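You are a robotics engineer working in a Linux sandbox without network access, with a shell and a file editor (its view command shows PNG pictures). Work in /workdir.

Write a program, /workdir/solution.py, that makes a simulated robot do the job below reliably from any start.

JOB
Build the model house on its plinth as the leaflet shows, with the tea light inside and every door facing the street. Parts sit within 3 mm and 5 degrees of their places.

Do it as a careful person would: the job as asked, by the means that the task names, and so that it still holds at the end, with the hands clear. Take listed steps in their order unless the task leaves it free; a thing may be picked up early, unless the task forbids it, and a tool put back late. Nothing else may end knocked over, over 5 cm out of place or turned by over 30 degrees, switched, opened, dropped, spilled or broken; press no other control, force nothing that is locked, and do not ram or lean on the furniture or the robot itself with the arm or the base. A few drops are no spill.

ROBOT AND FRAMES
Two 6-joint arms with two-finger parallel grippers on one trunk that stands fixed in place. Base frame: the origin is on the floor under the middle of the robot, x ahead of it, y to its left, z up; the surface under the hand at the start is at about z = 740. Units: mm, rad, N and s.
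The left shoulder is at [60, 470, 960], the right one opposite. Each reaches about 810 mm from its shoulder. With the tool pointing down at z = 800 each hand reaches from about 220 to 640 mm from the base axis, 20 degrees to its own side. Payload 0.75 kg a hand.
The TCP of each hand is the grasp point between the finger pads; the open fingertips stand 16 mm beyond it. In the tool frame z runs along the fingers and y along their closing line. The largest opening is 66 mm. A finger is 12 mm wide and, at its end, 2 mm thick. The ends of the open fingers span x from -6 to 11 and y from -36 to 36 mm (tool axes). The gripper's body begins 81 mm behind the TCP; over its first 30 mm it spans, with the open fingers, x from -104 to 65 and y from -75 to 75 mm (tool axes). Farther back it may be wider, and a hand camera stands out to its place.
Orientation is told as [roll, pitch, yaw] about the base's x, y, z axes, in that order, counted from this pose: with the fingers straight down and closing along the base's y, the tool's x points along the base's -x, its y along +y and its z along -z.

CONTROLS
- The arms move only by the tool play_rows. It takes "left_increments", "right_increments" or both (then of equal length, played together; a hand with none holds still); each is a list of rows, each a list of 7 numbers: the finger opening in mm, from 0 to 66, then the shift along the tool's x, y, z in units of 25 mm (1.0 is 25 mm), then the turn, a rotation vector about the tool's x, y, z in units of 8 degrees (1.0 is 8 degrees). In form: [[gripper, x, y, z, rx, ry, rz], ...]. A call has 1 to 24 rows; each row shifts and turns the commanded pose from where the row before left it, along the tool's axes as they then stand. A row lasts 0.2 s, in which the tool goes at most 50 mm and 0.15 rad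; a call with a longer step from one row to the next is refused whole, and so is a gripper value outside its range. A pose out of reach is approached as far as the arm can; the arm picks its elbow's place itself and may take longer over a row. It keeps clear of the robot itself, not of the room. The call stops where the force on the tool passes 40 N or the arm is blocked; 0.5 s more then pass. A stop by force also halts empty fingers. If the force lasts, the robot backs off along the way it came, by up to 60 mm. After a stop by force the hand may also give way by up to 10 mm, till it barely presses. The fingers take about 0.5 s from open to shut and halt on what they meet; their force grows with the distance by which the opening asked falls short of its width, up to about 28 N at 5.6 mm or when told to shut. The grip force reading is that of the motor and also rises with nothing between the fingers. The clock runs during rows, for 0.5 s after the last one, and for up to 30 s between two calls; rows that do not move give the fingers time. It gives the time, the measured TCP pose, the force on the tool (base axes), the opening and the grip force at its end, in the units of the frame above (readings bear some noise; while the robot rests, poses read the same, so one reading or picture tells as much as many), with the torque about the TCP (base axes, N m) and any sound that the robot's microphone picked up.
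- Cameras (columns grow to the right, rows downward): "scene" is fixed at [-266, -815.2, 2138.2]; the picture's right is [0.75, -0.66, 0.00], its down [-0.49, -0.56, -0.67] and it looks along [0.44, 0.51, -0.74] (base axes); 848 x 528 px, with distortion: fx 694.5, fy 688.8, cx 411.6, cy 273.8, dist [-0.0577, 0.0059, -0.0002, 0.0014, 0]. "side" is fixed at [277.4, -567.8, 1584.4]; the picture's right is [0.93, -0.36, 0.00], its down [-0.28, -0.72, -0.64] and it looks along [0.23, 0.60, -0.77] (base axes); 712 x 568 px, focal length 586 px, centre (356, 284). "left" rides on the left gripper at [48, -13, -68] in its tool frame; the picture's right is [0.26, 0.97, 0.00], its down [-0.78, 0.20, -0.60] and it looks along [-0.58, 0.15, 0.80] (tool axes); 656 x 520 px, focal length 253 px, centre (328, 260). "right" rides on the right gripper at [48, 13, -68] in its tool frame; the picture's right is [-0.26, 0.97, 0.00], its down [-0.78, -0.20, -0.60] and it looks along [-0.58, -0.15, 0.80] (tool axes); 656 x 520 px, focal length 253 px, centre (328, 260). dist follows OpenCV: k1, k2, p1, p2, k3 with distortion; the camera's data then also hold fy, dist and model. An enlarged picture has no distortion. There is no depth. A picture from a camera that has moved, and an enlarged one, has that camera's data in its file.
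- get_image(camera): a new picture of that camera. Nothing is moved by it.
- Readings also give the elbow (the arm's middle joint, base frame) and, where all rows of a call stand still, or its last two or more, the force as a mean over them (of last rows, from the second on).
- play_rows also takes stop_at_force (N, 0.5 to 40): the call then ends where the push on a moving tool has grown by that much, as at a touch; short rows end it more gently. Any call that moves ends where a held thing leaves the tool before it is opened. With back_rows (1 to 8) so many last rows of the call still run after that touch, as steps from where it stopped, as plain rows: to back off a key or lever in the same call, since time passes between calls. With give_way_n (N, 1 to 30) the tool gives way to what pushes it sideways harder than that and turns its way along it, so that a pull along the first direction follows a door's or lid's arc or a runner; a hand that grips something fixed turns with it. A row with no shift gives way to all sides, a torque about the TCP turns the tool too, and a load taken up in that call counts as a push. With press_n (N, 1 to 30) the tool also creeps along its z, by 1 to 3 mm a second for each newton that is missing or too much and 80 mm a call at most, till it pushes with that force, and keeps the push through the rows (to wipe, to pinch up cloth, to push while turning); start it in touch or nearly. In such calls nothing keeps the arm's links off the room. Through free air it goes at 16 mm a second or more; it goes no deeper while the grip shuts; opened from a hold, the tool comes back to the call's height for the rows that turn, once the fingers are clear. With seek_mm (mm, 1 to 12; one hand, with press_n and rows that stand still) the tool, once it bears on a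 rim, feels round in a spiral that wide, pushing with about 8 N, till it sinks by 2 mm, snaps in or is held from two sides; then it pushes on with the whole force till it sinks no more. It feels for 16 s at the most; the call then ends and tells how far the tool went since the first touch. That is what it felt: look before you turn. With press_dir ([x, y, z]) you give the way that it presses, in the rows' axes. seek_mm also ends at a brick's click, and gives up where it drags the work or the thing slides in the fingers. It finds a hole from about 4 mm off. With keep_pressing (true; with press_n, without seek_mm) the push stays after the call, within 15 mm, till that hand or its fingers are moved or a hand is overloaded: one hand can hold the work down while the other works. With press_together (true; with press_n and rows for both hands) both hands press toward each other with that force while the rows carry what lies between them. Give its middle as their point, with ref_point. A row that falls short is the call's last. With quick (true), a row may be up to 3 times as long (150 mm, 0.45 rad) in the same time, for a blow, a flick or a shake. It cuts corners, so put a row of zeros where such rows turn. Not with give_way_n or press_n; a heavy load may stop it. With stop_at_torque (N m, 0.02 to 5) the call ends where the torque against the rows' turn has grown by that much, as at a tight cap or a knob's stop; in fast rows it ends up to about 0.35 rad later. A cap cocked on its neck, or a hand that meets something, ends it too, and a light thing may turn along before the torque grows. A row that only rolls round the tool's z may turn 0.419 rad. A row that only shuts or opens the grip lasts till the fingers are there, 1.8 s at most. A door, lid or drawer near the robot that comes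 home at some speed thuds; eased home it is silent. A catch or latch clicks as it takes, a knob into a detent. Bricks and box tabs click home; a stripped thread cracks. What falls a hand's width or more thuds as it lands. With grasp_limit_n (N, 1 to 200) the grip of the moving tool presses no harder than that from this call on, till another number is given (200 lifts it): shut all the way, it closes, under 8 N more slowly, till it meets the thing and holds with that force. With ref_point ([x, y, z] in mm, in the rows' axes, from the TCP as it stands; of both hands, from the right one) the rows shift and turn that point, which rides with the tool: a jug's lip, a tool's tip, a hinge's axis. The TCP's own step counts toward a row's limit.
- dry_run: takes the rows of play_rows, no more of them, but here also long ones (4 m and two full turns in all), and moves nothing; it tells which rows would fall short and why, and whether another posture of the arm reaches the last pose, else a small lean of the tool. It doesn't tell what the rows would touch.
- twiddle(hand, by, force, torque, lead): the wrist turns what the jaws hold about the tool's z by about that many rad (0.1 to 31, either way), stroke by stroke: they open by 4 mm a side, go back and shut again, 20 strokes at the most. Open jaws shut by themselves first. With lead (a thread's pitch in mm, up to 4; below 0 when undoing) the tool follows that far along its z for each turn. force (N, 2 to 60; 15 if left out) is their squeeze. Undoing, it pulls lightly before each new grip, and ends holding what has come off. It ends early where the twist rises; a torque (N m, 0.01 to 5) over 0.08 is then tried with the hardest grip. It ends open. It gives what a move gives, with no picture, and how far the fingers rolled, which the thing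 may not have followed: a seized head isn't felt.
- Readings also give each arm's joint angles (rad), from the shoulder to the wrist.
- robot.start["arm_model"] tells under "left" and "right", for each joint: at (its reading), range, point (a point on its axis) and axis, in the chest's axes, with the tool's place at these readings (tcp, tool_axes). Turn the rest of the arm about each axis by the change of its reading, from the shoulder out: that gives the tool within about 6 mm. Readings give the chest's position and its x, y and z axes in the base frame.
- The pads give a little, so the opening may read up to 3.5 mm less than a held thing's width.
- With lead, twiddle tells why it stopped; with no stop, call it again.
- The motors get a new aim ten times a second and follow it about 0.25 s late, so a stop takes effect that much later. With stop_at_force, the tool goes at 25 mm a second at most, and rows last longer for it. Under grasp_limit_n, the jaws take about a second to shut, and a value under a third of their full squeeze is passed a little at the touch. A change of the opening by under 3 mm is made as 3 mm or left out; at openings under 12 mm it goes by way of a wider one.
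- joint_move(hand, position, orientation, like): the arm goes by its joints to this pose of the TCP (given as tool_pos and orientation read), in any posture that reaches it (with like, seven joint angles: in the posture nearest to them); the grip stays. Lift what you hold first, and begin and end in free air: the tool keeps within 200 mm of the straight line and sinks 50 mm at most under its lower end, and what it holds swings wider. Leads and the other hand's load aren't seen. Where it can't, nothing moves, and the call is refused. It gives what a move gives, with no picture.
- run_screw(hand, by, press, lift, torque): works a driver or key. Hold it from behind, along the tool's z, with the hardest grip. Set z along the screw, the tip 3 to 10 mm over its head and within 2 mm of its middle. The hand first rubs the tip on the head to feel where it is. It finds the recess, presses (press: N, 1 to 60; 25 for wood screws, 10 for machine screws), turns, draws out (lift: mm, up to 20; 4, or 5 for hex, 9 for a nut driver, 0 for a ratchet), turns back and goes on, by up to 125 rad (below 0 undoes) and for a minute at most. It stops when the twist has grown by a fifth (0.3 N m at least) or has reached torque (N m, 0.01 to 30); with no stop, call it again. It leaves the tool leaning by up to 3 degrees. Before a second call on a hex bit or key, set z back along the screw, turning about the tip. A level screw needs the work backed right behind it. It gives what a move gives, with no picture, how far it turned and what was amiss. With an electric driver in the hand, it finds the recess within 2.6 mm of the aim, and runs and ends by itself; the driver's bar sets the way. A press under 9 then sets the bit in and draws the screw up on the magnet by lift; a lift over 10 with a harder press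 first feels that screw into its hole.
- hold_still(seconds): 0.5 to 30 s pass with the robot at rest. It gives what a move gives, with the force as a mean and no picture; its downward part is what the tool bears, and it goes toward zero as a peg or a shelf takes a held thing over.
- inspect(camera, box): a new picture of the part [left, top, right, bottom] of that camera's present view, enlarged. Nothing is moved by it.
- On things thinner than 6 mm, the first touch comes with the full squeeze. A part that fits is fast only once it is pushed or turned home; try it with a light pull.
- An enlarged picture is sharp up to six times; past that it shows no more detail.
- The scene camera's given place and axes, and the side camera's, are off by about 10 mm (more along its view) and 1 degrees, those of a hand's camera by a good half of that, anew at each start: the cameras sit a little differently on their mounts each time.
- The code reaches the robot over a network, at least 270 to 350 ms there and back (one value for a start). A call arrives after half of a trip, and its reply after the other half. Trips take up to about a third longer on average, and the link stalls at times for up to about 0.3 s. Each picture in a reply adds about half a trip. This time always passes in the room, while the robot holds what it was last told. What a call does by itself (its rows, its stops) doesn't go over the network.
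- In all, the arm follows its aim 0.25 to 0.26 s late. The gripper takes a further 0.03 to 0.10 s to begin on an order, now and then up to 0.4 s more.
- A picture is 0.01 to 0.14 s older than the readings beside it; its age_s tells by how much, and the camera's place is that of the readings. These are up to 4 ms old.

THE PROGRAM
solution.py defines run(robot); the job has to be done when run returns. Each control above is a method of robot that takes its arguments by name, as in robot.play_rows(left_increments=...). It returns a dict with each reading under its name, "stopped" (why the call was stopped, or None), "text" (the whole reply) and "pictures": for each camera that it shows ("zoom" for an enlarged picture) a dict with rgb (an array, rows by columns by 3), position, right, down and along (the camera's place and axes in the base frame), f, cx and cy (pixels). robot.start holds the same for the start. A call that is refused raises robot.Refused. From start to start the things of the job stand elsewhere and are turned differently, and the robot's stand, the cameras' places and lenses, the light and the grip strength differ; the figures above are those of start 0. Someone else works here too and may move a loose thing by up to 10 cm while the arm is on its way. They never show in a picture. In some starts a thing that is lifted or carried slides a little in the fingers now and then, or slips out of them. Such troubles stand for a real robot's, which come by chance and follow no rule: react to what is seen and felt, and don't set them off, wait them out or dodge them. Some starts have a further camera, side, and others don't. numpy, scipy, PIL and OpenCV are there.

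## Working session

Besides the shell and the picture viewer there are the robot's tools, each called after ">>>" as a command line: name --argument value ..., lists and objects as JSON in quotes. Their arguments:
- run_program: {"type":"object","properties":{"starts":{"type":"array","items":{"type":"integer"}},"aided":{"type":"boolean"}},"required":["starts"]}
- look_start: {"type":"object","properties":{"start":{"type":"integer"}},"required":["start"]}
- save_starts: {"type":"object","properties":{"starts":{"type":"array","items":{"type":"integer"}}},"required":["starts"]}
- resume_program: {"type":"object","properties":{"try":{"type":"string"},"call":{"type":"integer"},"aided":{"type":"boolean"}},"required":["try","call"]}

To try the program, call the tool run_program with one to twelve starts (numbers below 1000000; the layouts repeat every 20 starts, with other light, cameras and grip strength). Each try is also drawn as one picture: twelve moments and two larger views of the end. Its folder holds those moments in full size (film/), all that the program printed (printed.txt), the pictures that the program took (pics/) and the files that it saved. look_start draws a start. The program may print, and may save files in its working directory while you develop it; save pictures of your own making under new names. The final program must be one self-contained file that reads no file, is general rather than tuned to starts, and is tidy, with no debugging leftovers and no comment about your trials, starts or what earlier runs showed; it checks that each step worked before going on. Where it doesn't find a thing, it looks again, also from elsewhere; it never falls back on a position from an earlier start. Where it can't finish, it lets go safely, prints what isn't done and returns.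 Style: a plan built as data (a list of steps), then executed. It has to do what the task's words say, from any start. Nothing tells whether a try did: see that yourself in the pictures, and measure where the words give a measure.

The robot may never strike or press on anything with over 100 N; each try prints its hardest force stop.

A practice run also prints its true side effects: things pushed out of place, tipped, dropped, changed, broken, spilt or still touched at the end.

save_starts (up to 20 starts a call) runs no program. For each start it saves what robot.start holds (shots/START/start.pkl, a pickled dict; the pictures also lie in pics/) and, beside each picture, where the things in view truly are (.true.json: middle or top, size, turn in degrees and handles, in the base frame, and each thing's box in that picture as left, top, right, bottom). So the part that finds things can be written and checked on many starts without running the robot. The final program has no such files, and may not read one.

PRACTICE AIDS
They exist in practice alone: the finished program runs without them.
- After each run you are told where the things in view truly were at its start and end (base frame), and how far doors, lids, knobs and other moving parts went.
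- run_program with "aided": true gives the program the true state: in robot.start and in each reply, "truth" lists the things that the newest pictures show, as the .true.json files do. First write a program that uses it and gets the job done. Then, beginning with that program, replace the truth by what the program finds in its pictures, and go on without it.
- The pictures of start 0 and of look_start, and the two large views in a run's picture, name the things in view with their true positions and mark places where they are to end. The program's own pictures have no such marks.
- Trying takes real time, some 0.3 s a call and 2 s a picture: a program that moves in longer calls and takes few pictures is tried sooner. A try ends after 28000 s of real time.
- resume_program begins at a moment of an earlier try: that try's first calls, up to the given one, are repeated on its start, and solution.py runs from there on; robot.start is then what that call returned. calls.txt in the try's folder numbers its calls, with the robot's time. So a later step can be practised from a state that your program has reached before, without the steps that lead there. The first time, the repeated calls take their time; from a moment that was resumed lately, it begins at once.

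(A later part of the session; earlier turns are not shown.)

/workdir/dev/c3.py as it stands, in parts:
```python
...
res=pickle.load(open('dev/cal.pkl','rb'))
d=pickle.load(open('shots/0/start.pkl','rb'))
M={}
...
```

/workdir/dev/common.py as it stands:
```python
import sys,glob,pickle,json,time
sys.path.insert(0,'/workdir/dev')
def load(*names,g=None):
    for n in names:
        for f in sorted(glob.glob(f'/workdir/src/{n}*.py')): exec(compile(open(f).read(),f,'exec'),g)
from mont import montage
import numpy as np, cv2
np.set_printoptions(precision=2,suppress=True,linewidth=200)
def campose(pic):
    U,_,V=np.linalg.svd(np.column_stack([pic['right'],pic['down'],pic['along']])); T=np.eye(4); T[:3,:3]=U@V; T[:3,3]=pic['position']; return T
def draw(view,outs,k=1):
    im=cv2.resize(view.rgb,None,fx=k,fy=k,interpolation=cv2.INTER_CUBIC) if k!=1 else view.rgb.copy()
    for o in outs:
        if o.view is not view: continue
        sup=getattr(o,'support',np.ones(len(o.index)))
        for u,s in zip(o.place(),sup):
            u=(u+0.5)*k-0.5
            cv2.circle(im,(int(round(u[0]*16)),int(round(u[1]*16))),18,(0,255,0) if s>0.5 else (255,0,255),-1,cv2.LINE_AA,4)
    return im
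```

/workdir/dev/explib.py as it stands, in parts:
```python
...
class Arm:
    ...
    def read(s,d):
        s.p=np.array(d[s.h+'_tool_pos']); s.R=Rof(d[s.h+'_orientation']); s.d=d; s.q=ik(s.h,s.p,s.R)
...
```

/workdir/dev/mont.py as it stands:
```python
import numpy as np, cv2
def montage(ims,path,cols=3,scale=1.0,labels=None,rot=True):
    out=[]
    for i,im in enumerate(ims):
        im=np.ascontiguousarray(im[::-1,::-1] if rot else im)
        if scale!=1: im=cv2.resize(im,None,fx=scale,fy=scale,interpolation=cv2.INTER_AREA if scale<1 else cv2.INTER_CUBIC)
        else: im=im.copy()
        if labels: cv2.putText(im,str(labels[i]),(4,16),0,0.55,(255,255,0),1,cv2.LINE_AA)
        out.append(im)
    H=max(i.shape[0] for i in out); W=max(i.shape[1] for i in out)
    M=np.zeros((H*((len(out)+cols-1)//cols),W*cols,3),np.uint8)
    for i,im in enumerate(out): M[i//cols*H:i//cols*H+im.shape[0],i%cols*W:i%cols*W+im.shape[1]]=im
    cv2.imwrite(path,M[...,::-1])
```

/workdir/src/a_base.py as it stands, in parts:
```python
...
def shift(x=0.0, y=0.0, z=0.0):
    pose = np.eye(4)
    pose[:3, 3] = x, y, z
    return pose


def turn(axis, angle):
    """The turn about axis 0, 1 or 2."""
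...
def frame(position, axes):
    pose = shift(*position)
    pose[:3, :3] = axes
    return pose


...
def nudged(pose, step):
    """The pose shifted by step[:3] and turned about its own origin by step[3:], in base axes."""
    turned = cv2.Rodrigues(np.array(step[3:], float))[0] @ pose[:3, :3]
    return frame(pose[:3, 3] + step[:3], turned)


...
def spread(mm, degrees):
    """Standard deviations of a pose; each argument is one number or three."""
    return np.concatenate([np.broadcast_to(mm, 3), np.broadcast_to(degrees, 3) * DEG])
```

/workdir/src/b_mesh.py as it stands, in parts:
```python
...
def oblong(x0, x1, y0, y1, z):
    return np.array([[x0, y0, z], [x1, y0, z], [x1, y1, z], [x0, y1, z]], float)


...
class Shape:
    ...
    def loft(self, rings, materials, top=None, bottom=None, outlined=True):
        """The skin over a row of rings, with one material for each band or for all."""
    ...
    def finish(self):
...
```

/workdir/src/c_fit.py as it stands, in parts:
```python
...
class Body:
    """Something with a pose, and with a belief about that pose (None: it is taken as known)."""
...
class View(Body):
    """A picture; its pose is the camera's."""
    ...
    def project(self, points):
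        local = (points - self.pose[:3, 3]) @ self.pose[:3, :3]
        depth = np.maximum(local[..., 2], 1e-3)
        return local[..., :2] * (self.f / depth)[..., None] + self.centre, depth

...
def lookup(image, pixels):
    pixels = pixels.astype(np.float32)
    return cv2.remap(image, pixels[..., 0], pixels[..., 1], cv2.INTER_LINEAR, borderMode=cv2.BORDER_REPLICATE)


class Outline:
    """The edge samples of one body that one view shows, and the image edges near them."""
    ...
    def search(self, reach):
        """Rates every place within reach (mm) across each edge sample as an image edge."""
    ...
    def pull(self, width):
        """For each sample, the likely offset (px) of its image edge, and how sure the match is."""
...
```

```bash
cd /workdir; cat runs/006_start0/out.txt | sed -n '20,100p' | cut -c1-130; cat > dev/g1.py <<'E'
from common import *
L,P=pickle.load(open('runs/006_start0/log.pkl','rb'))
P=[p for p in P if p['tag'].startswith('grip')]
montage([p['pic']['rgb'] for p in P],'pics/o.png',3,0.75,labels=[p['tag'] for p in P])
E
python3 dev/g1.py
```

```text
left  [ 330.  330. 1000.] e [-5.1  5.4 10.5 -6.9 -7.  10.5] [-2.4 -2.  -4.7]  
[ 0.902409    0.98428538  0.87315467 -0.78593387  0.90173141  1.28597518]
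right base [555. -22. 850.] e [  3.9  -0.9 -17.3   7.4   7.3 -10.5] [-0.4  4.   6. ]  
right ramp_1 [553.4 -20.7 848.7] e [  0.3  -1.  -11.8   3.8   4.7 -10.5] [1.  1.6 4.5]  
right ramp_2 [551.9 -19.4 847.4] e [ -2.7   2.3 -10.9   5.7   7.7 -14.2] [ 1.6 -0.8  1.7]  
right ramp_3 [550.3 -18.1 846.1] e [ -5.2   2.4 -11.7   7.1   5.  -16.3] [ 2.8 -1.3  1.9]  
right ramp_4 [548.7 -16.8 844.8] e [ -7.6  -0.5  -5.   13.1   5.  -18.7] [ 2.5 -3.1  0.7]  
right ramp_5 [547.1 -15.5 843.6] e [ -7.1  -3.7   0.3   8.6   1.1 -15.6] [ 2.4 -3.   1.3]  
right ramp_6 [545.5 -14.2 842.3] e [ -4.5   2.7  -9.7   6.   11.8 -14.7] [ 2.  -2.7  0.7]  
right ramp_7 [543.8 -12.9 841. ] e [ -6.9  -1.6  -4.3   5.6   6.3 -11.7] [ 3.  -3.4  1.8]  
right ramp_8 [542.2 -11.7 839.7] e [-5.3 -0.5 -5.3  3.9  6.5 -9.1] [ 2.5 -2.6  1.6]  
right ramp_7 [543.8 -12.9 841. ] e [-1.7  3.4 -9.6  8.4  6.  -8.3] [ 0.7 -0.2  0.2]  
right ramp_6 [545.5 -14.2 842.3] e [  1.4   6.3 -11.7  11.2   7.9  -3.1] [-1.1  1.2 -1.3]  
right ramp_5 [547.1 -15.5 843.6] e [  4.5  10.4 -17.4  15.3  11.3  -6.6] [-2.6  2.9 -2.5]  
right ramp_4 [548.7 -16.8 844.8] e [  4.2  12.5 -18.1  18.7  11.  -12.1] [-2.8  2.9 -3.8]  
right ramp_3 [550.3 -18.1 846.1] e [  5.4  15.8 -22.6  16.   14.1  -9.8] [-2.8  3.3 -4.2]  
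right ramp_2 [551.9 -19.4 847.4] e [  6.1  18.2 -23.5  11.7  12.5  -4.7] [-2.6  3.7 -4.9]  
right ramp_1 [553.4 -20.7 848.7] e [  4.7  19.2 -15.3  11.3   4.8  -2.1] [-2.7  2.9 -8.3]  
right ramp_0 [555. -22. 850.] e [  4.8  24.6 -21.6  14.   10.7  -2.2] [ -2.8   2.6 -10. ]  
right ramp_-1 [556.6 -23.3 851.3] e [  5.   24.2 -18.9  16.8   9.   -4.1] [ -3.5   2.7 -11. ]  
right ramp_-2 [558.1 -24.6 852.6] e [  4.7  28.6 -18.7  17.9   3.4  -4.8] [ -3.5   3.2 -13.9]  
right ramp_-3 [559.7 -26.  853.9] e [  4.6  28.8 -16.8  19.9   4.2  -5.8] [ -4.    2.8 -15. ]  
right ramp_-4 [561.2 -27.3 855.1] e [  6.5  29.8 -15.4   9.2   5.6  -2.1] [ -4.    2.7 -15. ]  
right ramp_-5 [562.7 -28.6 856.4] e [  5.7  33.8 -21.7  12.5  12.8  -1.8] [ -3.6   1.8 -15.9]  
right ramp_-6 [564.2 -30.  857.7] e [  5.1  32.1 -23.   16.   10.2  -6.8] [ -3.2   2.6 -14.6]  
right ramp_-7 [565.8 -31.3 859. ] e [  3.3  29.5 -20.1  17.2   9.9  -8. ] [ -2.8   1.5 -14.1]  
right ramp_-8 [567.3 -32.7 860.3] e [  3.1  31.  -20.3  19.2   5.5  -8.6] [ -2.8   2.3 -15.1]  
right ramp_-7 [565.8 -31.3 859. ] e [ -0.4  28.3 -17.1   9.8   3.2 -11.8] [ -0.5   0.2 -13.4]  
right ramp_-6 [564.2 -30.  857.7] e [ -3.5  25.8 -17.8   9.5   6.8 -18.4] [  1.1  -1.7 -11.6]  
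right ramp_-5 [562.7 -28.6 856.4] e [ -6.2  22.2 -13.6  17.2   7.2 -20.1] [  1.1  -3.3 -11.6]  
right ramp_-4 [561.2 -27.3 855.1] e [ -5.6  18.8 -10.8  14.1   5.7 -22.3] [  1.  -3. -10.]  
right ramp_-3 [559.7 -26.  853.9] e [ -4.9  15.2  -7.    9.5   6.5 -20.1] [ 0.8 -3.3 -8.7]  
right ramp_-2 [558.1 -24.6 852.6] e [ -6.2  12.1  -4.1  11.2   3.2 -16.4] [ 1.2 -3.6 -7.8]  
right ramp_-1 [556.6 -23.3 851.3] e [ -3.9   9.   -1.1   8.1   1.3 -13.6] [ 0.3 -2.4 -6.4]  
right ramp_0 [555. -22. 850.] e [ -4.9   7.5  -2.2   8.5   2.  -18.7] [ 1.  -2.7 -5.1]  
right still [555. -22. 850.] e [ -2.6   6.3  -0.2   5.3   1.8 -13.2] [ 0.1 -1.9 -4.7]  
right still [555. -22. 850.] e [ -2.5   6.4  -1.1   6.1   1.5 -14. ] [ 0.1 -1.6 -4.5]  
right still [555. -22. 850.] e [ -2.2   6.7  -2.8   6.8   2.6 -15. ] [ 0.1 -1.4 -4.2]  
right z_1 [555.  -22.  847.5] e [ -2.5   4.   -6.1   8.    5.6 -17.9] [ 0.6 -1.2 -1.4]  
right z_2 [555. -22. 845.] e [ -2.7   2.3  -9.3  10.5   6.6 -17.3] [ 1.  -0.7  0.6]  
right z_3 [555.  -22.  842.5] e [ -2.4   1.7  -7.6  11.1   6.3 -16.8] [ 0.6 -0.7  0.3]  
right z_4 [555. -22. 840.] e [ -2.    2.9 -15.1  14.    9.1 -20.5] [1.  0.3 1.9]  
right z_5 [555.  -22.  837.5] e [ -1.9   1.4 -14.6  12.3   8.7 -18.6] [1.2 0.4 2.9]  
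right z_6 [555. -22. 835.] e [ -2.3   0.2 -11.4  14.3   6.4 -18.3] [0.9 0.3 2.4]  
right z_7 [555.  -22.  832.5] e [ -2.   -3.5 -12.   12.    4.3 -14.1] [1.5 1.2 5.4]  
right z_8 [555. -22. 830.] e [ -2.   -0.4 -12.1  12.9   6.3 -16.5] [1.1 0.6 3.2]  
right z_9 [555.  -22.  827.5] e [ -1.8   2.3 -14.   14.    8.8 -18.2] [0.9 0.3 1.9]  
right z_10 [555. -22. 825.] e [ -1.8   3.4 -17.6  15.6  10.5 -20.6] [1.1 0.6 2.3]  
right z_9 [555.  -22.  827.5] e [ -1.8   7.8 -17.2  12.7   7.3 -16.1] [ 1.1  0.6 -0.3]  
right z_8 [555. -22. 830.] e [ -1.6  12.3 -16.8   9.2   5.4  -9.5] [ 1.   0.4 -3. ]  
right z_7 [555.  -22.  832.5] e [ -1.8  14.6 -13.4   9.3   3.   -6.5] [ 0.5 -0.1 -5.7]  
right z_6 [555. -22. 835.] e [ -1.5  18.2 -12.8  10.5   4.7  -8.3] [-0.2 -0.7 -8.5]  
right z_5 [555.  -22.  837.5] e [ -1.2  22.6 -12.7  10.4   5.7  -8.5] [ -0.7  -1.2 -11.4]  
right z_4 [555. -22. 840.] e [ -1.3  27.4 -14.5  12.4   7.4 -10.3] [ -1.1  -1.6 -14.2]  
right z_3 [555.  -22.  842.5] e [ -1.5  30.4 -13.5  12.3   5.6  -9.7] [ -1.3  -1.8 -16.5]  
right z_2 [555. -22. 845.] e [ -1.7  31.2 -11.1  10.6   3.3  -7. ] [ -1.3  -2.  -17.6]  
right z_1 [555.  -22.  847.5] e [-1.5 26.2 -9.9  6.8  0.4 -1.4] [ -0.6  -1.2 -14.3]  
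right z_0 [555. -22. 850.] e [-1.7 25.1 -6.5  5.3 -0.7 -0.7] [ -0.7  -1.6 -14.6]  
right  [560.4 -15.1 983. ] e [-1.1 31.6 -8.6  9.9 10.2 -7.4] [  0.3  -0.5 -19.4]  
[ 0.902409    0.98428538  0.87315467 -0.78593387  0.90173141 -1.85561748]
right base [555. -22. 850.] e [ -1.5  -1.1 -15.3  11.7   6.  -11.3] [1.4 1.4 5. ]  
```

View /workdir/pics/o.png

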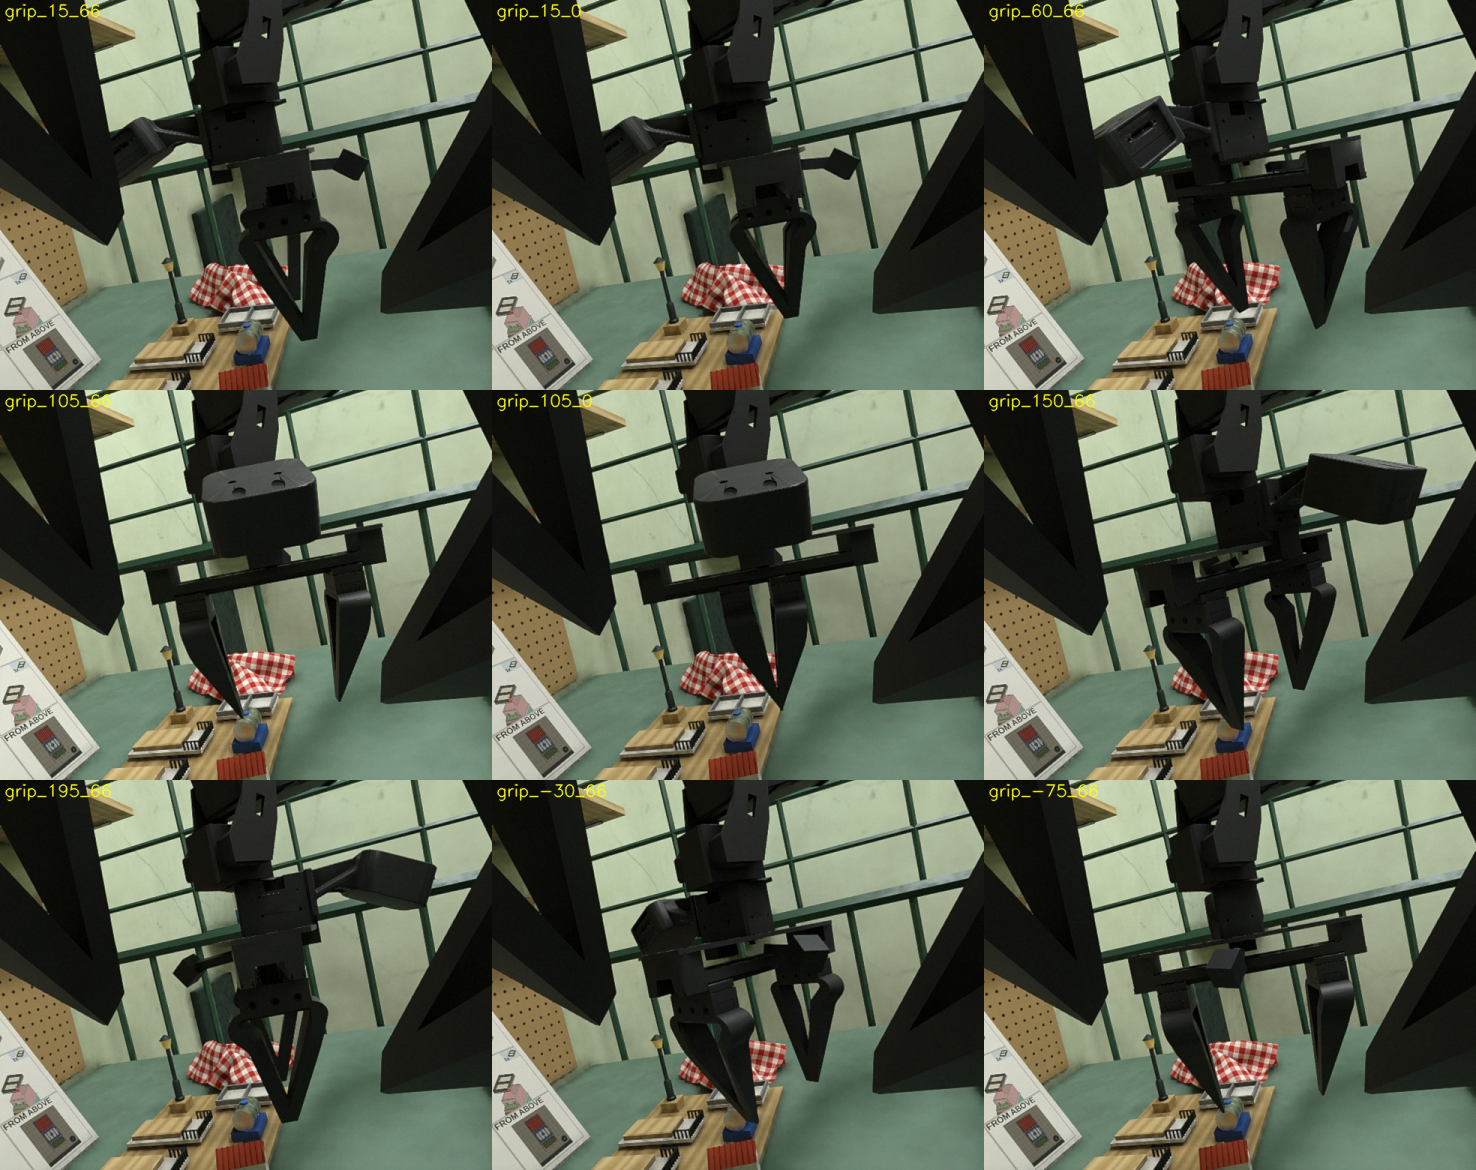

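```bash
cd /workdir
cat > src/d_kin.py <<'E'
# ----------------------------------------------------------------------------------------------
# The arm's geometry, as read and as it truly is
# ----------------------------------------------------------------------------------------------

UPPER_ARM, ELBOW_SET, FOREARM, HAND = 300.0, 60.0, 300.0, 199.75
FINGERS_DOWN = np.diag([-1.0, 1.0, -1.0])
LEAST = np.array([-2.0, -1.2, 0.6, -2.4, 0.25, -2.95])
MOST = np.array([2.0, 1.19, 2.8, 2.4, 2.1, 2.95])
FAULT_SPREAD = np.concatenate([[0.03, 0.03, 0.03, 0.05, 0.04, 0.04], spread(4, 0.5), spread(5, 0.7)])


def forward(joints):
    """The tool's pose from the shoulder."""
    q1, q2, q3, q4, q5, q6 = joints
    elbow = turn(2, q1) @ turn(1, q2) @ shift(ELBOW_SET, 0, UPPER_ARM)
    wrist = elbow @ turn(1, q3) @ shift(z=FOREARM) @ turn(2, q4)
    return wrist @ turn(1, q5) @ turn(2, q6) @ shift(z=HAND)


def backward(poses):
    """The joint angles, elbow up, for one or many poses from the shoulder."""
    axes = poses[..., :3, :3]
    x, y, z = np.moveaxis(poses[..., :3, 3] - HAND * axes[..., 2], -1, 0)
    upper = np.hypot(UPPER_ARM, ELBOW_SET)
    bend = np.arccos(np.clip((x * x + y * y + z * z - upper ** 2 - FOREARM ** 2) / (2 * upper * FOREARM), -1, 1))
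    slope = np.arctan2(np.hypot(x, y), z) - np.arctan2(FOREARM * np.sin(bend), upper + FOREARM * np.cos(bend))
    q1, lean = np.arctan2(y, x), np.arctan2(ELBOW_SET, UPPER_ARM)
    outward = np.cos(q1)[..., None] * axes[..., 0, :] + np.sin(q1)[..., None] * axes[..., 1, :]
    across = np.cos(q1)[..., None] * axes[..., 1, :] - np.sin(q1)[..., None] * axes[..., 0, :]
    cosine, sine = np.cos(slope + bend)[..., None], np.sin(slope + bend)[..., None]
    below, along = cosine * outward - sine * axes[..., 2, :], sine * outward + cosine * axes[..., 2, :]
    return np.stack([q1, slope - lean, bend + lean, np.arctan2(across[..., 2], below[..., 2]),
                     np.arccos(np.clip(along[..., 2], -1, 1)), np.arctan2(along[..., 1], -along[..., 0])], -1)


def workable(joints):
    return ((joints > LEAST) & (joints < MOST)).all(-1)


def tool_reading(reply, hand):
    axes = Rotation.from_euler("xyz", reply[hand + "_orientation"]).as_matrix() @ FINGERS_DOWN
    return frame(reply[hand + "_tool_pos"], axes)


def camera_reading(picture):
    left, _, right = np.linalg.svd(np.column_stack([picture["right"], picture["down"], picture["along"]]))
    return frame(picture["position"], left @ right)


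class Linkage:
    """Relates an arm's readings to where its camera and fingers truly are.

    The faults (joint zeros, the shoulder's seat, the camera's mount) are learnt from sightings of the plinth.
    """

    def __init__(self, start, hand):
        self.shoulder = shift(*np.add(start["chest position"], start["arm_model"][hand]["point"][1]))
        self.mount = inv(tool_reading(start, hand)) @ camera_reading(start["pictures"][hand])
        self.tool_in_camera = inv(self.mount)
        self.sightings = []
        self.adopt(np.zeros(18))
        self.covariance = np.diag(FAULT_SPREAD ** 2)

    def adopt(self, faults):
        self.faults = faults
        self.true_shoulder = nudged(self.shoulder, faults[6:12])
        self.true_mount = nudged(self.mount, faults[12:])

    def as_read(self, joints):
        return self.shoulder @ forward(joints)

    def joints_read(self, pose):
        return backward(inv(self.shoulder) @ pose)

    def camera(self, joints):
        return self.true_shoulder @ forward(joints + self.faults[:6]) @ self.true_mount

    def tool(self, joints):
        return self.camera(joints) @ self.tool_in_camera

    def joints_for(self, tools):
        """The readings at which the tool truly has these poses."""
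        flanges = tools @ inv(self.true_mount @ self.tool_in_camera)
        return backward(inv(self.true_shoulder) @ flanges) - self.faults[:6]

    def sensitivity(self, joints):
        """How the camera's pose depends on the faults."""
        faults, here, columns = self.faults, self.camera(joints), []
        for step in np.diag(FAULT_SPREAD * 1e-3):
            self.adopt(faults + step)
            columns.append(gap(self.camera(joints), here))
        self.adopt(faults)
        return np.column_stack(columns) / (FAULT_SPREAD * 1e-3)

    def learn(self, joints, camera, covariance):
        """Takes in that the camera was seen to have this pose at these readings."""
        weight = np.linalg.inv(covariance + np.diag(spread(0.25, 0.04) ** 2))
        self.sightings.append((joints, camera, weight))
        for _ in range(3):
            hessian, gradient = np.diag(FAULT_SPREAD ** -2), -self.faults / FAULT_SPREAD ** 2
            for joints, camera, weight in self.sightings:
                miss, slopes = gap(camera, self.camera(joints)), self.sensitivity(joints)
                trust = 1 / (1 + miss @ weight @ miss / 25) if len(self.sightings) > 4 else 1
                hessian += trust * slopes.T @ weight @ slopes
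                gradient += trust * slopes.T @ weight @ miss
            self.covariance = np.linalg.inv(hessian)
            self.adopt(self.faults + self.covariance @ gradient)
E
cat > dev/c5.py <<'E'
from common import *
load('a_','d_',g=globals())
res=pickle.load(open('dev/cal.pkl','rb'))
links={}
for (s,h),out in res.items():
    st=pickle.load(open(f'shots/{s}/start.pkl','rb'))
    out=[o for o in out[:21] if o['sup']>0.75]
    for n in (4,6,8,len(out)):
        k=Linkage(st,h)
        Q=[k.joints_read(o['cam']@inv(k.mount)) for o in out]
        t=time.time()
        for i in np.linspace(0,len(out)-1,n).astype(int): k.learn(Q[i],out[i]['true'],np.diag(spread(0.2,0.03)**2))
        e=np.array([gap(o['true'],k.camera(q)) for o,q in zip(out,Q)])
        print(s,h,n,np.sqrt((e[:,:3]**2).mean(0)),np.sqrt((e[:,3:]**2).mean(0))/DEG,round(time.time()-t,2))
    print('   ',k.faults[:6]*1000,k.faults[6:9],k.faults[9:12]*1000,k.faults[12:15],k.faults[15:]*1000)
    links[s,h]=k.faults
pickle.dump(links,open('dev/faults.pkl','wb'))
E
python3 dev/c5.py
```

```text
0 left 4 [0.46 0.43 0.19] [0.04 0.04 0.05] 0.07
0 left 6 [0.41 0.25 0.4 ] [0.03 0.04 0.04] 0.15
0 left 8 [0.3  0.21 0.22] [0.04 0.04 0.03] 0.27
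0 left 19 [0.25 0.24 0.17] [0.03 0.04 0.03] 1.22
    [ 22.96 -13.04  -2.77 -70.45   3.94  23.55] [-0.89  2.1  -0.32] [-1.34 10.04  1.94] [ 0.59  2.52 -4.33] [ -0.19 -13.17   1.43]
0 right 4 [0.52 0.52 0.49] [0.05 0.07 0.04] 0.07
0 right 6 [0.35 0.26 0.35] [0.04 0.03 0.02] 0.15
0 right 8 [0.31 0.34 0.41] [0.06 0.05 0.03] 0.23
0 right 18 [0.23 0.28 0.29] [0.03 0.03 0.02] 1.15
    [  4.62  -6.84  -4.57  -9.54 -40.6    4.59] [-8.93 -1.31  0.78] [-4.22  8.01  0.39] [ 1.41  2.23 -0.44] [ 0.86  0.44 -0.09]
8 left 4 [0.34 0.55 0.57] [0.04 0.08 0.05] 0.07
8 left 6 [0.28 0.38 0.35] [0.02 0.04 0.04] 0.14
8 left 8 [0.21 0.23 0.36] [0.02 0.04 0.03] 0.26
8 left 20 [0.18 0.23 0.33] [0.03 0.04 0.04] 1.49
    [ 26.89  -7.12   2.7  -86.09 -12.44  15.59] [-3.27  3.21 -0.  ] [-1.96  1.96  2.27] [ 2.67  3.9  -8.03] [-10.26  -2.42   0.17]
8 right 4 [0.18 0.32 0.31] [0.03 0.02 0.02] 0.07
8 right 6 [0.17 0.13 0.17] [0.03 0.03 0.02] 0.14
8 right 8 [0.17 0.23 0.21] [0.03 0.02 0.02] 0.24
8 right 21 [0.14 0.12 0.15] [0.03 0.02 0.02] 1.5
    [-7.06  3.89 -4.09 22.98  1.73 38.19] [-0.82 -0.58  1.52] [ 0.02 -1.89 -0.6 ] [-1.92 -1.31  1.61] [ 3.66 -5.42  3.79]
13 left 4 [0.33 0.4  0.35] [0.06 0.05 0.05] 0.08
13 left 6 [0.31 0.43 0.41] [0.05 0.07 0.04] 0.14
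13 left 8 [0.21 0.32 0.32] [0.04 0.04 0.03] 0.25
13 left 21 [0.19 0.31 0.32] [0.04 0.04 0.03] 1.52
    [ 16.72   3.59   7.19 -60.01  -8.05   9.58] [0.61 2.22 0.56] [  1.14 -11.35   1.41] [ 4.58 -0.82 -4.51] [ 6.66 -4.19  0.8 ]
13 right 4 [0.3  0.45 0.23] [0.05 0.04 0.05] 0.07
13 right 6 [0.24 0.19 0.32] [0.03 0.05 0.04] 0.16
13 right 8 [0.23 0.15 0.32] [0.03 0.05 0.04] 0.25
13 right 18 [0.22 0.15 0.26] [0.04 0.04 0.04] 1.13
    [ 12.85 -11.29  -5.77 -47.81 -25.01  25.56] [-6.39  2.4  -0.24] [-2.66 11.14  1.09] [-0.35 -1.49 -1.01] [ 0.82 -8.8   2.78]
```

```bash
cd /workdir; cat > dev/g2.py <<'E'
from common import *
load('a_','b_','c_','d_',g=globals())
st=pickle.load(open('shots/0/start.pkl','rb')); F=pickle.load(open('dev/faults.pkl','rb'))
K={h:Linkage(st,h) for h in('left','right')}
for h in K: K[h].adopt(F[0,h])
L,P=pickle.load(open('runs/006_start0/log.pkl','rb'))
P={p['tag']:p for p in P if p['tag'].startswith('grip')}
def gview(tag):
    p=P[tag]; k=K['left']; cam=k.camera(k.joints_read(campose(p['pic'])@inv(k.mount)))
    r=K['right']; tool=r.true_shoulder@forward(p['oq']+r.faults[:6])
    return View(p['pic'],inv(tool)@cam)
if __name__=='__main__':
  ims=[]
  for tag,ax,off in (('grip_15_0',0,0),('grip_195_66',0,0),('grip_-75_66',1,2),('grip_105_0',1,2)):
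    v=gview(tag); print(v.pose[:3,3]); k=2.6
    a,z=np.meshgrid(np.arange(-120,90,1/k),np.arange(-215,30,1/k)); X=np.zeros(a.shape+(3,))+off; X[...,ax]=a; X[...,2]=z
    im=lookup(v.rgb,v.project(X)[0]); im=(255*(im/255.)**0.5).astype(np.uint8)
    for g in range(-120,90,20): cv2.line(im,(int((g+120)*k),0),(int((g+120)*k),999),(255,255,0) if g else (255,0,0),1); cv2.putText(im,str(g),(int((g+120)*k),630),0,0.4,(0,0,255),1)
    for g in range(-200,30,20): cv2.line(im,(0,int((g+215)*k)),(999,int((g+215)*k)),(255,255,0) if g else (255,0,0),1); cv2.putText(im,str(g),(0,int((g+215)*k)),0,0.4,(0,0,255),1)
    ims.append(im)
  montage(ims,'pics/o.png',2,1,rot=False)
E
python3 dev/g2.py
```

```text
[-14.22 272.71 -97.11]
[   8.72 -270.96  -97.49]
[270.55  12.5  -98.25]
[-270.82   -9.34  -96.61]
```

View /workdir/pics/o.png

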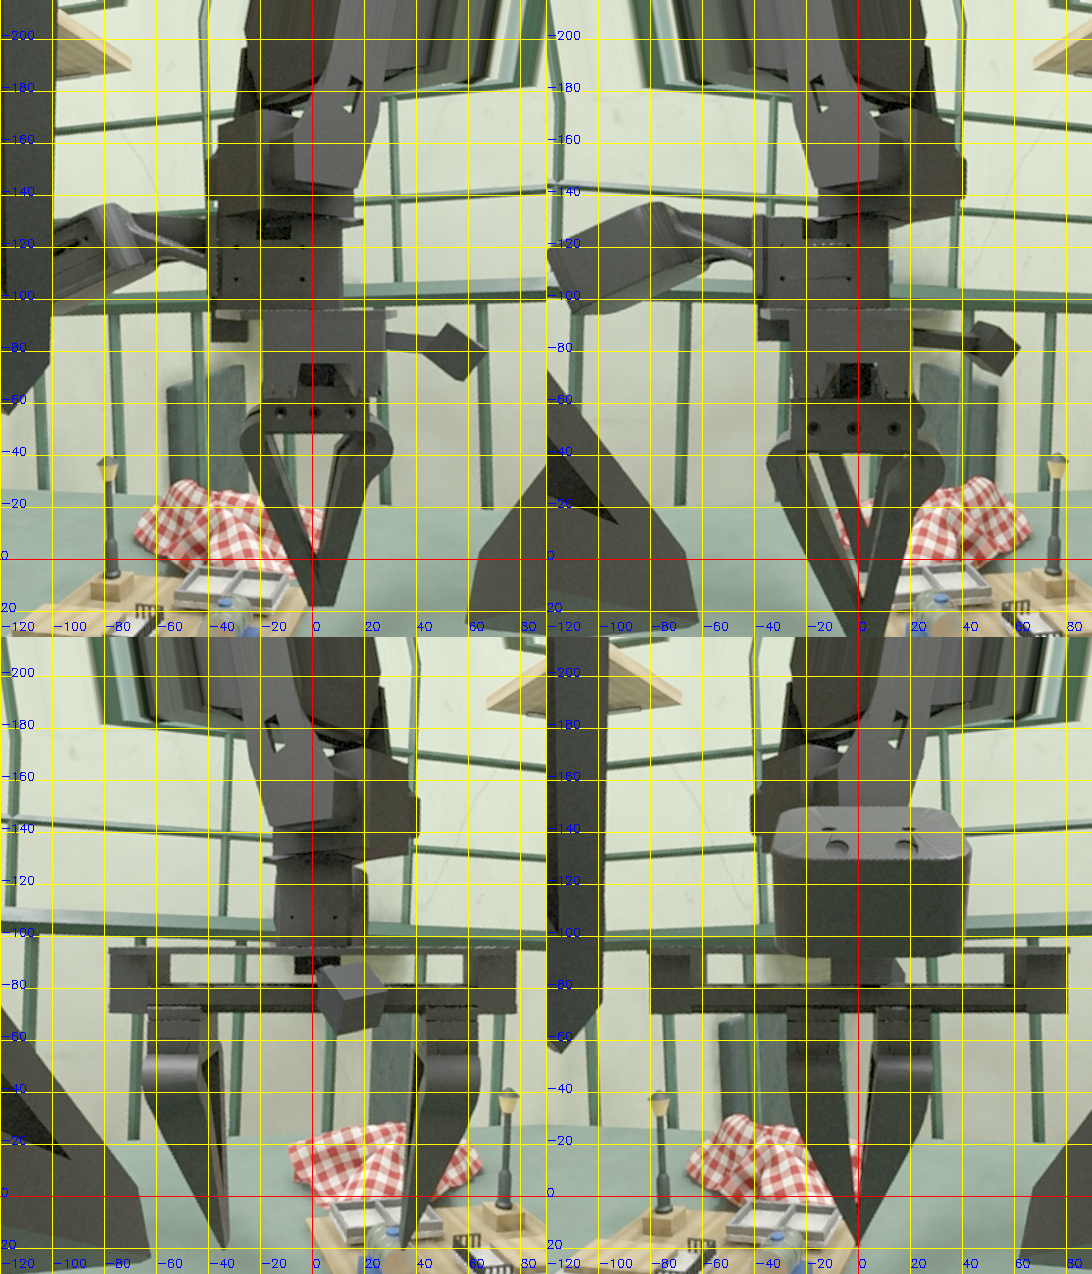

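```bash
cd /workdir
cat > dev/g3.py <<'E'
from common import *
load('a_','d_',g=globals())
st=pickle.load(open('shots/0/start.pkl','rb')); k=Linkage(st,'right')
L,P=pickle.load(open('runs/006_start0/log.pkl','rb'))
np.set_printoptions(precision=1,formatter={'float':lambda v:f'{v:6.1f}'})
for l in L:
    if l['tag'][:2] in('ra','st','z_'):
        d=l['d']; q=np.array(d['right_joint angles'])[[0,1,3,4,5,6]]; T=tool_reading(d,'right')
        g=gap(T,k.as_read(q)); c=gap(k.as_read(q),frame(l['cp'],l['cR']))
        print(f"{l['tag']:8}",1000*(q-l['qc']),g[:3],g[3:]*1000,c[3:]*1000)
E
python3 dev/g3.py | sed -n '1,22p;33,48p'
```

```text
ramp_1   [   0.6    0.7  -17.2    5.9    6.3  -15.0] [  -0.2   -0.6   -0.7] [   0.1    0.2   -1.8] [   1.6   -3.9    5.3]
ramp_2   [  -2.4    4.7  -14.2    6.9    7.3  -16.0] [  -0.0   -0.6    0.4] [  -0.5   -0.3   -1.5] [  -4.6    1.5    2.1]
ramp_3   [  -5.4    1.7  -11.2    8.9    2.3  -19.0] [   0.0   -0.4   -0.2] [  -1.2   -0.5   -3.0] [  -2.1    1.6    4.1]
ramp_4   [  -6.4    1.7   -8.2   14.9    6.3  -22.0] [   0.5   -0.7    0.5] [   1.4   -1.3   -2.2] [  -5.7    9.2    1.0]
ramp_5   [  -6.4   -1.3   -5.2   11.9    5.3  -20.0] [   0.2   -0.4   -0.1] [   1.5   -1.9   -0.2] [  -5.4    6.7    1.1]
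ramp_6   [  -4.4    4.7  -12.2    8.9   12.3  -18.0] [   0.2   -0.3    0.6] [   0.5   -2.1   -1.4] [  -9.8    5.9   -2.1]
ramp_7   [  -7.4    1.7  -11.2    8.9    9.3  -15.0] [  -0.4   -0.2    0.0] [  -0.4   -1.3    1.0] [  -4.0    3.8   -5.2]
ramp_8   [  -4.4    0.7   -8.2    5.9    6.3  -11.0] [   0.3   -0.9   -0.2] [  -1.4   -0.5   -1.9] [  -2.5    1.9   -2.2]
ramp_7   [  -1.4    5.7  -11.2    8.9    6.3   -8.0] [   0.1   -0.1    0.9] [   0.3   -0.9    0.2] [  -0.3    5.3   -2.3]
ramp_6   [   1.6    8.7  -14.2   11.9    9.3   -5.0] [   0.0    0.0    0.7] [   1.7   -1.0   -0.4] [   1.4    8.5   -4.3]
ramp_5   [   4.6   11.7  -17.2   14.9   10.3   -8.0] [   0.1    0.0    0.7] [   1.6   -0.3   -1.8] [   0.4   11.0   -0.7]
ramp_4   [   3.6   14.7  -20.2   17.9   11.3  -13.0] [  -0.5    0.3    0.6] [   1.4    0.3   -0.1] [  -2.0   13.6    0.4]
ramp_3   [   4.6   17.7  -23.2   15.9   12.3  -10.0] [  -0.4    0.2    0.9] [  -0.1   -0.2   -0.5] [  -1.7   12.3   -0.9]
ramp_2   [   6.6   20.7  -26.2   13.9   14.3   -7.0] [   0.4   -0.1    0.9] [   1.4   -2.1   -0.3] [  -2.2   11.3   -1.9]
ramp_1   [   3.6   23.7  -22.2   14.9    8.3   -6.0] [  -0.6    0.3    0.8] [   1.1   -2.3    1.6] [  -2.3   14.6   -1.9]
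ramp_0   [   3.6   24.7  -21.2   15.9    9.3   -5.0] [  -0.3    0.4    0.3] [   0.3   -1.4   -1.2] [  -3.2   16.8   -3.6]
ramp_-1  [   4.6   27.7  -24.2   18.9   12.3   -7.0] [  -0.3    0.2    0.6] [   1.7   -1.5    1.1] [  -4.8   20.0   -4.1]
ramp_-2  [   4.6   30.7  -20.2   18.9    3.3   -6.0] [   0.0    0.0    0.8] [   0.6   -1.1   -0.6] [  -3.4   21.7    1.2]
ramp_-3  [   5.6   29.7  -18.2   19.9    4.3   -6.0] [   0.3   -0.6   -0.0] [  -0.3    0.2   -1.1] [  -4.2   23.3    1.2]
ramp_-4  [   6.6   32.7  -21.2   10.9    9.3   -3.0] [  -0.3   -0.1   -0.0] [  -0.1   -0.5    2.3] [ -10.8   18.0   -0.8]
ramp_-5  [   6.6   35.7  -24.2   11.9   14.3   -2.0] [   0.2   -0.3    0.3] [   1.0    0.3   -0.2] [ -12.8   20.2   -5.2]
ramp_-6  [   5.6   33.7  -25.2   16.9   11.3   -8.0] [   0.2   -0.2    0.3] [   0.5   -0.7   -0.3] [  -9.6   21.2   -1.4]
still    [  -3.4    8.7   -4.2    8.9    2.3  -17.0] [  -0.4   -0.0    0.4] [  -0.4   -1.9   -0.5] [ -11.7   10.2    4.6]
still    [  -3.4    8.7   -6.2    8.9    2.3  -17.0] [  -0.6   -0.1   -0.1] [  -1.2   -0.7    0.2] [ -10.2    9.0    4.6]
still    [  -1.4    8.7   -6.2    7.9    2.3  -17.0] [   0.1   -0.8    0.1] [  -0.6    0.1   -2.1] [ -10.8    8.2    6.9]
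z_1      [  -1.4    5.0   -8.5   11.8    7.8  -21.5] [   0.7   -0.5    0.2] [   0.8   -2.6   -1.1] [ -10.8    8.9    5.2]
z_2      [  -1.4    3.2   -9.7   11.6    7.3  -17.0] [   0.8   -0.4    0.5] [   0.1   -1.4   -0.3] [  -5.1    6.8    2.4]
z_3      [  -1.4    4.4  -12.7   14.4    9.8  -20.5] [   0.4   -0.5    0.2] [   1.0   -2.0   -0.3] [  -6.0    8.3    2.3]
z_4      [  -1.4    2.5  -13.7   13.2    7.2  -19.0] [   0.3   -0.3   -0.0] [  -1.2    0.5   -1.1] [  -1.7    4.9    3.3]
z_5      [  -1.4    1.5  -14.6   13.0    7.5  -20.5] [   0.3   -0.4    0.0] [   0.2   -0.3   -2.5] [  -1.6    3.7    4.1]
z_6      [  -1.4    3.5  -15.3   15.8    8.8  -19.9] [   0.3   -0.3    0.9] [   1.5   -1.4    0.1] [  -1.5    6.8    1.9]
z_7      [  -1.4   -0.5  -16.0   13.7    5.1  -15.3] [   0.1   -0.5    0.6] [  -0.3   -0.9   -0.4] [   6.7    1.2    1.7]
z_8      [  -1.4    2.4  -16.5   14.4    8.3  -19.7] [   0.1   -0.4    0.3] [   1.4   -0.7   -0.9] [   0.0    4.1    2.3]
z_9      [  -1.4    5.2  -17.0   15.2    9.5  -20.0] [   0.1   -0.3    0.9] [   1.0   -1.0   -0.9] [  -2.4    6.4    1.5]
z_10     [  -1.4    4.0  -17.3   16.0    9.6  -21.3] [   0.3   -0.2    0.4] [   0.4   -0.6   -1.4] [  -1.8    6.0    2.0]
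z_9      [  -1.4    8.2  -17.0   13.2    6.5  -17.0] [   0.3   -0.2    0.3] [   0.4   -0.6   -1.4] [  -1.8    6.0    2.0]
z_8      [  -1.4   12.4  -16.5   10.4    5.3  -10.7] [   0.2    0.0    0.2] [   0.3   -1.1   -0.6] [  -1.8    6.5   -0.8]
z_7      [  -1.4   16.5  -16.0    9.7    3.1   -8.3] [  -0.0   -0.4    0.2] [   0.5    0.1   -1.4] [  -2.7    8.3   -0.7]
```

```bash
cd /workdir; cat > dev/g4.py <<'E'
from fitdims import *
load('d_',g=globals())
F=pickle.load(open('dev/faults.pkl','rb'))
def jaws(P,g):
    s=Shape(2.0)
    rings=[oblong(3.5-P['w'],3.5+P['w'],P['y0'],P['t0'],16),oblong(P['x0'],P['x1'],P['y1'],P['t1'],-24)][::-1]
    s.loft([r+[0,g/2,0] for r in rings],'dark',top='dark')
    s.loft([((r+[0,g/2,0])*[1,-1,1])[::-1] for r in rings],'dark',top='dark')
    s.finish(); keep=s.points[:,2]>-23.9
    for a in 'points tangents left_normals right_normals left right kinds'.split(): setattr(s,a,getattr(s,a)[keep])
    s.kinds[:]=ROUND
    return s
P=dict(w=4.5,y0=0,t0=1.5,x0=-18,x1=21.5,y1=3.1,t1=19)
sets=[]
for s in (0,8,13):
    st=pickle.load(open(f'shots/{s}/start.pkl','rb')); L,PP=pickle.load(open(f'runs/005_start{s}/log.pkl','rb'))
    for h in('left','right'):
        k=Linkage(st,h); k.adopt(F[s,h])
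        sets.append(dict(k=k,pose=inv(k.true_mount),pics=[(p['pic'],p['opening']) for p in PP if p['h']==h and p['tag'].startswith('fing') and p['opening']>10]))
keys=list(P)
for it,w in enumerate([3,3,2,2,1.5,1,1,.6,.6,.4,.4,.25,.25,.15,.15,.1,.1,.1,.1,.1]):
    n=len(keys); H=np.zeros((n+36,)*2); G=np.zeros(n+36); H[:n,:n]=np.eye(n)/(1. if it>4 else 0.01)**2; outs=[]
    for i,S in enumerate(sets):
        sl=slice(n+6*i,n+6*i+6); d=spread(3,1.5); H[sl,sl]+=np.diag(d**-2); G[sl]+=gap(inv(S['k'].true_mount),S['pose'])/d**2
        for pic,g in S['pics']:
            v=View(pic,np.eye(4)); b=Body(jaws(P,g),S['pose']); o=Outline(v,b,[b]); o.search(2.5*w+.5); m,su=o.pull(w); o.support=su; o.m=m; outs.append(o)
            D=np.array([(jaws({**P,k:P[k]+1e-5},g).points-b.shape.points)/1e-5 for k in keys])
            Sl=o.slopes(); J=np.zeros((len(m),len(H))); J[:,:n]=np.einsum('knd,nd->nk',D[:,o.index],Sl@b.pose[:3,:3]); J[:,sl]=np.hstack([Sl,np.cross(o.points-b.pose[:3,3],Sl)])
            W=J.T*(su/o.widths**2); H+=W@J; G+=W@m
    C=np.linalg.inv(H); st=C@G
    for k,d in zip(keys,st): P[k]+=d
    for i,S in enumerate(sets): S['pose']=nudged(S['pose'],st[n+6*i:n+6*i+6])
print({k:round(v,2) for k,v in P.items()},np.sqrt(np.diag(C))[:n])
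print([round(o.support.mean(),2) for o in outs],[round(np.sqrt(np.average(o.m**2,weights=o.support)),2) for o in outs])
for S in sets:
    g=gap(S['k'].true_mount@S['pose'],np.eye(4)); g2=gap(S['k'].mount@S['pose'],np.eye(4)); print(g[:3],g[3:]/DEG,'  vs nominal',g2[:3],g2[3:]/DEG)
ims=[]
for o in outs[:6]:
    o.view.rgb=(255*(o.view.rgb/255.)**0.5).astype(np.uint8); ims.append(draw(o.view,[o])[150:400,80:580])
montage(ims,'pics/o.png',3,1,rot=False)
E
python3 dev/g4.py
```

```text
{'w': np.float64(4.93), 'y0': np.float64(0.01), 't0': np.float64(1.61), 'x0': np.float64(-15.79), 'x1': np.float64(16.28), 'y1': np.float64(3.98), 't1': np.float64(19.72)} [0.03 0.03 0.1  0.4  0.34 0.05 0.2 ]
[np.float64(0.85), np.float64(0.86), np.float64(0.87), np.float64(0.66), np.float64(0.71), np.float64(0.67), np.float64(0.87), np.float64(0.86), np.float64(0.86), np.float64(0.86), np.float64(0.86), np.float64(0.86), np.float64(0.86), np.float64(0.86), np.float64(0.86), np.float64(0.85), np.float64(0.86), np.float64(0.86)] [np.float64(0.11), np.float64(0.16), np.float64(0.09), np.float64(0.56), np.float64(0.5), np.float64(0.51), np.float64(0.13), np.float64(0.16), np.float64(0.14), np.float64(0.19), np.float64(0.16), np.float64(0.14), np.float64(0.14), np.float64(0.17), np.float64(0.18), np.float64(0.23), np.float64(0.13), np.float64(0.19)]
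[0.55 0.06 0.53] [ 0.19  0.03 -0.04]   vs nominal [ 0.94 -2.41  5.49] [ 0.2   0.79 -0.13]
[-0.15  0.59  0.79] [ 0.24 -1.06 -0.49]   vs nominal [-1.59 -1.59  1.22] [ 0.19 -1.09 -0.48]
[-0.74  0.59  0.31] [-0.07  0.05  0.57]   vs nominal [-3.22 -4.09  8.55] [0.52 0.18 0.56]
[-0.45 -0.4   1.87] [-0.25  0.07 -0.13]   vs nominal [1.79 1.33 0.55] [-0.46  0.38 -0.35]
[-0.    0.6  -0.27] [0.1  0.14 0.28]   vs nominal [-4.27  1.94  4.37] [-0.28  0.38  0.23]
[-0.11  0.08  1.22] [-0.1   0.19  0.38]   vs nominal [0.82 1.75 2.65] [-0.15  0.7   0.22]
```

View /workdir/pics/o.png

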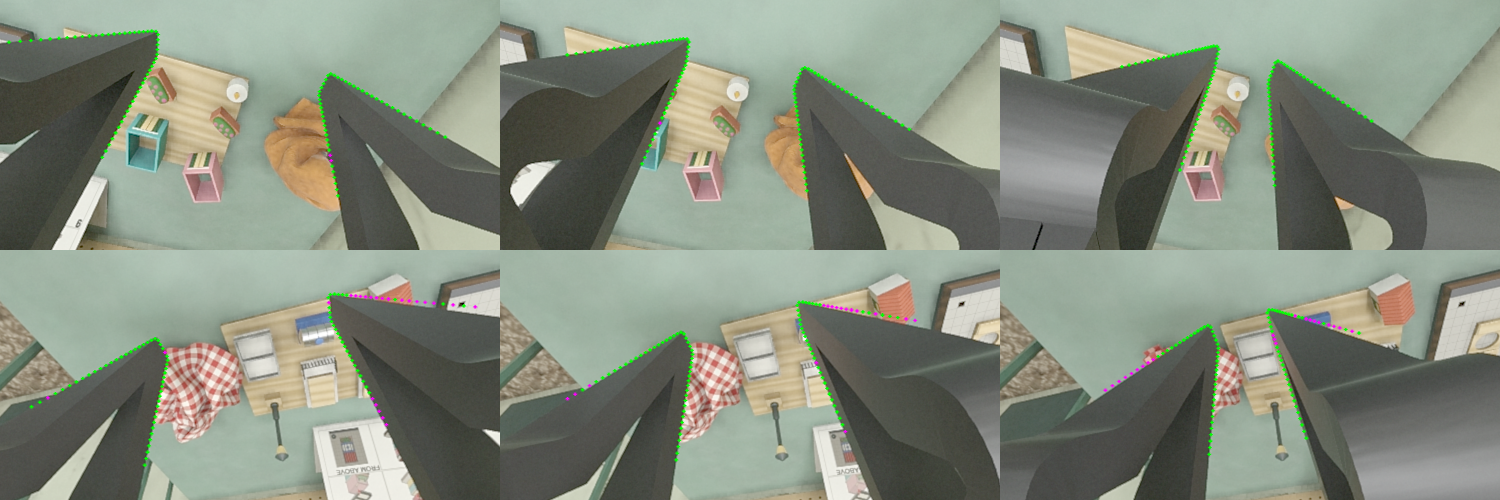

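```bash
cd /workdir; sed -i "s/^P=dict(w=4.5.*/P=dict(w=4.93,y0=0,t0=1.6,x0=-15.8,x1=16.3,y1=4,t1=19.7)/; s/d=spread(3,1.5)/d=spread(6,4)/; s/\[3,3,2,2,1.5,1,1,/[3,3,2,2,1.5,1.5,1.5,1.5,1,1,1,1,1,.6,.6,/; s/if it>4 else/if it>16 else/" dev/g4.py; python3 dev/g4.py | sed 's/np.float64//g'; python3 - <<'E'
import pickle,numpy as np
exec(open('src/a_base.py').read()); exec(open('src/d_kin.py').read())
np.set_printoptions(precision=2,suppress=True)
for s in (0,8,13):
    st=pickle.load(open(f'shots/{s}/start.pkl','rb'))
    for h in ('left','right'): print(s,h,Linkage(st,h).mount[:3,3],st['pictures'][h]['f'])
E
```

```text
{'w': (4.92), 'y0': (0.01), 't0': (1.74), 'x0': (-16.22), 'x1': (16.06), 'y1': (4.04), 't1': (19.34)} [0.03 0.03 0.09 0.54 0.47 0.05 0.2 ]
[(0.85), (0.85), (0.87), (0.85), (0.86), (0.83), (0.87), (0.86), (0.87), (0.86), (0.86), (0.86), (0.87), (0.86), (0.86), (0.85), (0.86), (0.85)] [(0.14), (0.12), (0.08), (0.2), (0.17), (0.25), (0.13), (0.11), (0.12), (0.19), (0.16), (0.14), (0.13), (0.15), (0.15), (0.18), (0.11), (0.18)]
[0.64 0.06 0.53] [ 0.19 -0.48 -0.03]   vs nominal [ 1.03 -2.4   5.49] [ 0.2   0.27 -0.12]
[-0.12  0.67  0.49] [ 0.03 -0.46 -0.06]   vs nominal [-1.56 -1.51  0.92] [-0.02 -0.48 -0.06]
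[-0.65  0.59  0.31] [-0.07 -0.49  0.59]   vs nominal [-3.13 -4.08  8.55] [ 0.52 -0.36  0.58]
[-0.36 -0.41  1.88] [-0.25 -0.46 -0.14]   vs nominal [1.88 1.32 0.56] [-0.46 -0.14 -0.35]
[ 0.08  0.61 -0.26] [ 0.08 -0.41  0.28]   vs nominal [-4.19  1.95  4.38] [-0.3  -0.17  0.24]
[-0.02  0.07  1.2 ] [-0.1  -0.3   0.36]   vs nominal [0.91 1.74 2.63] [-0.15  0.2   0.2 ]
0 left [ 47.97 -12.68 -67.6 ] 253.4
0 right [ 47.47  13.12 -67.29] 253.4
8 left [ 46.83 -12.27 -67.94] 253.4
8 right [ 47.2   12.14 -66.56] 253.4
13 left [ 47.34 -12.07 -67.7 ] 253.4
13 right [ 47.24  12.56 -66.7 ] 253.4
```

```bash
cd /workdir
cat > dev/g1.py <<'E'
from common import *
L,P=pickle.load(open('runs/004_start0/log.pkl','rb'))
sel=[]
for n in ('floor','roof','hut','tank','lamp','trough','tea','shop'):
    Q=[p for p in P if p['tag'].split('_')[0]==n]; sel+=Q[1:3] if n not in('roof','tea') else Q[2:3]
sel+=[p for p in P if p['tag'].startswith('lamp')][:1]+[p for p in P if p['tag'].startswith('tank')][:1]
montage([p['pic']['rgb'] for p in sel],'pics/o.png',4,0.7,labels=[p['tag'] for p in sel])
E
python3 dev/g1.py
```

```text
(no output)
```

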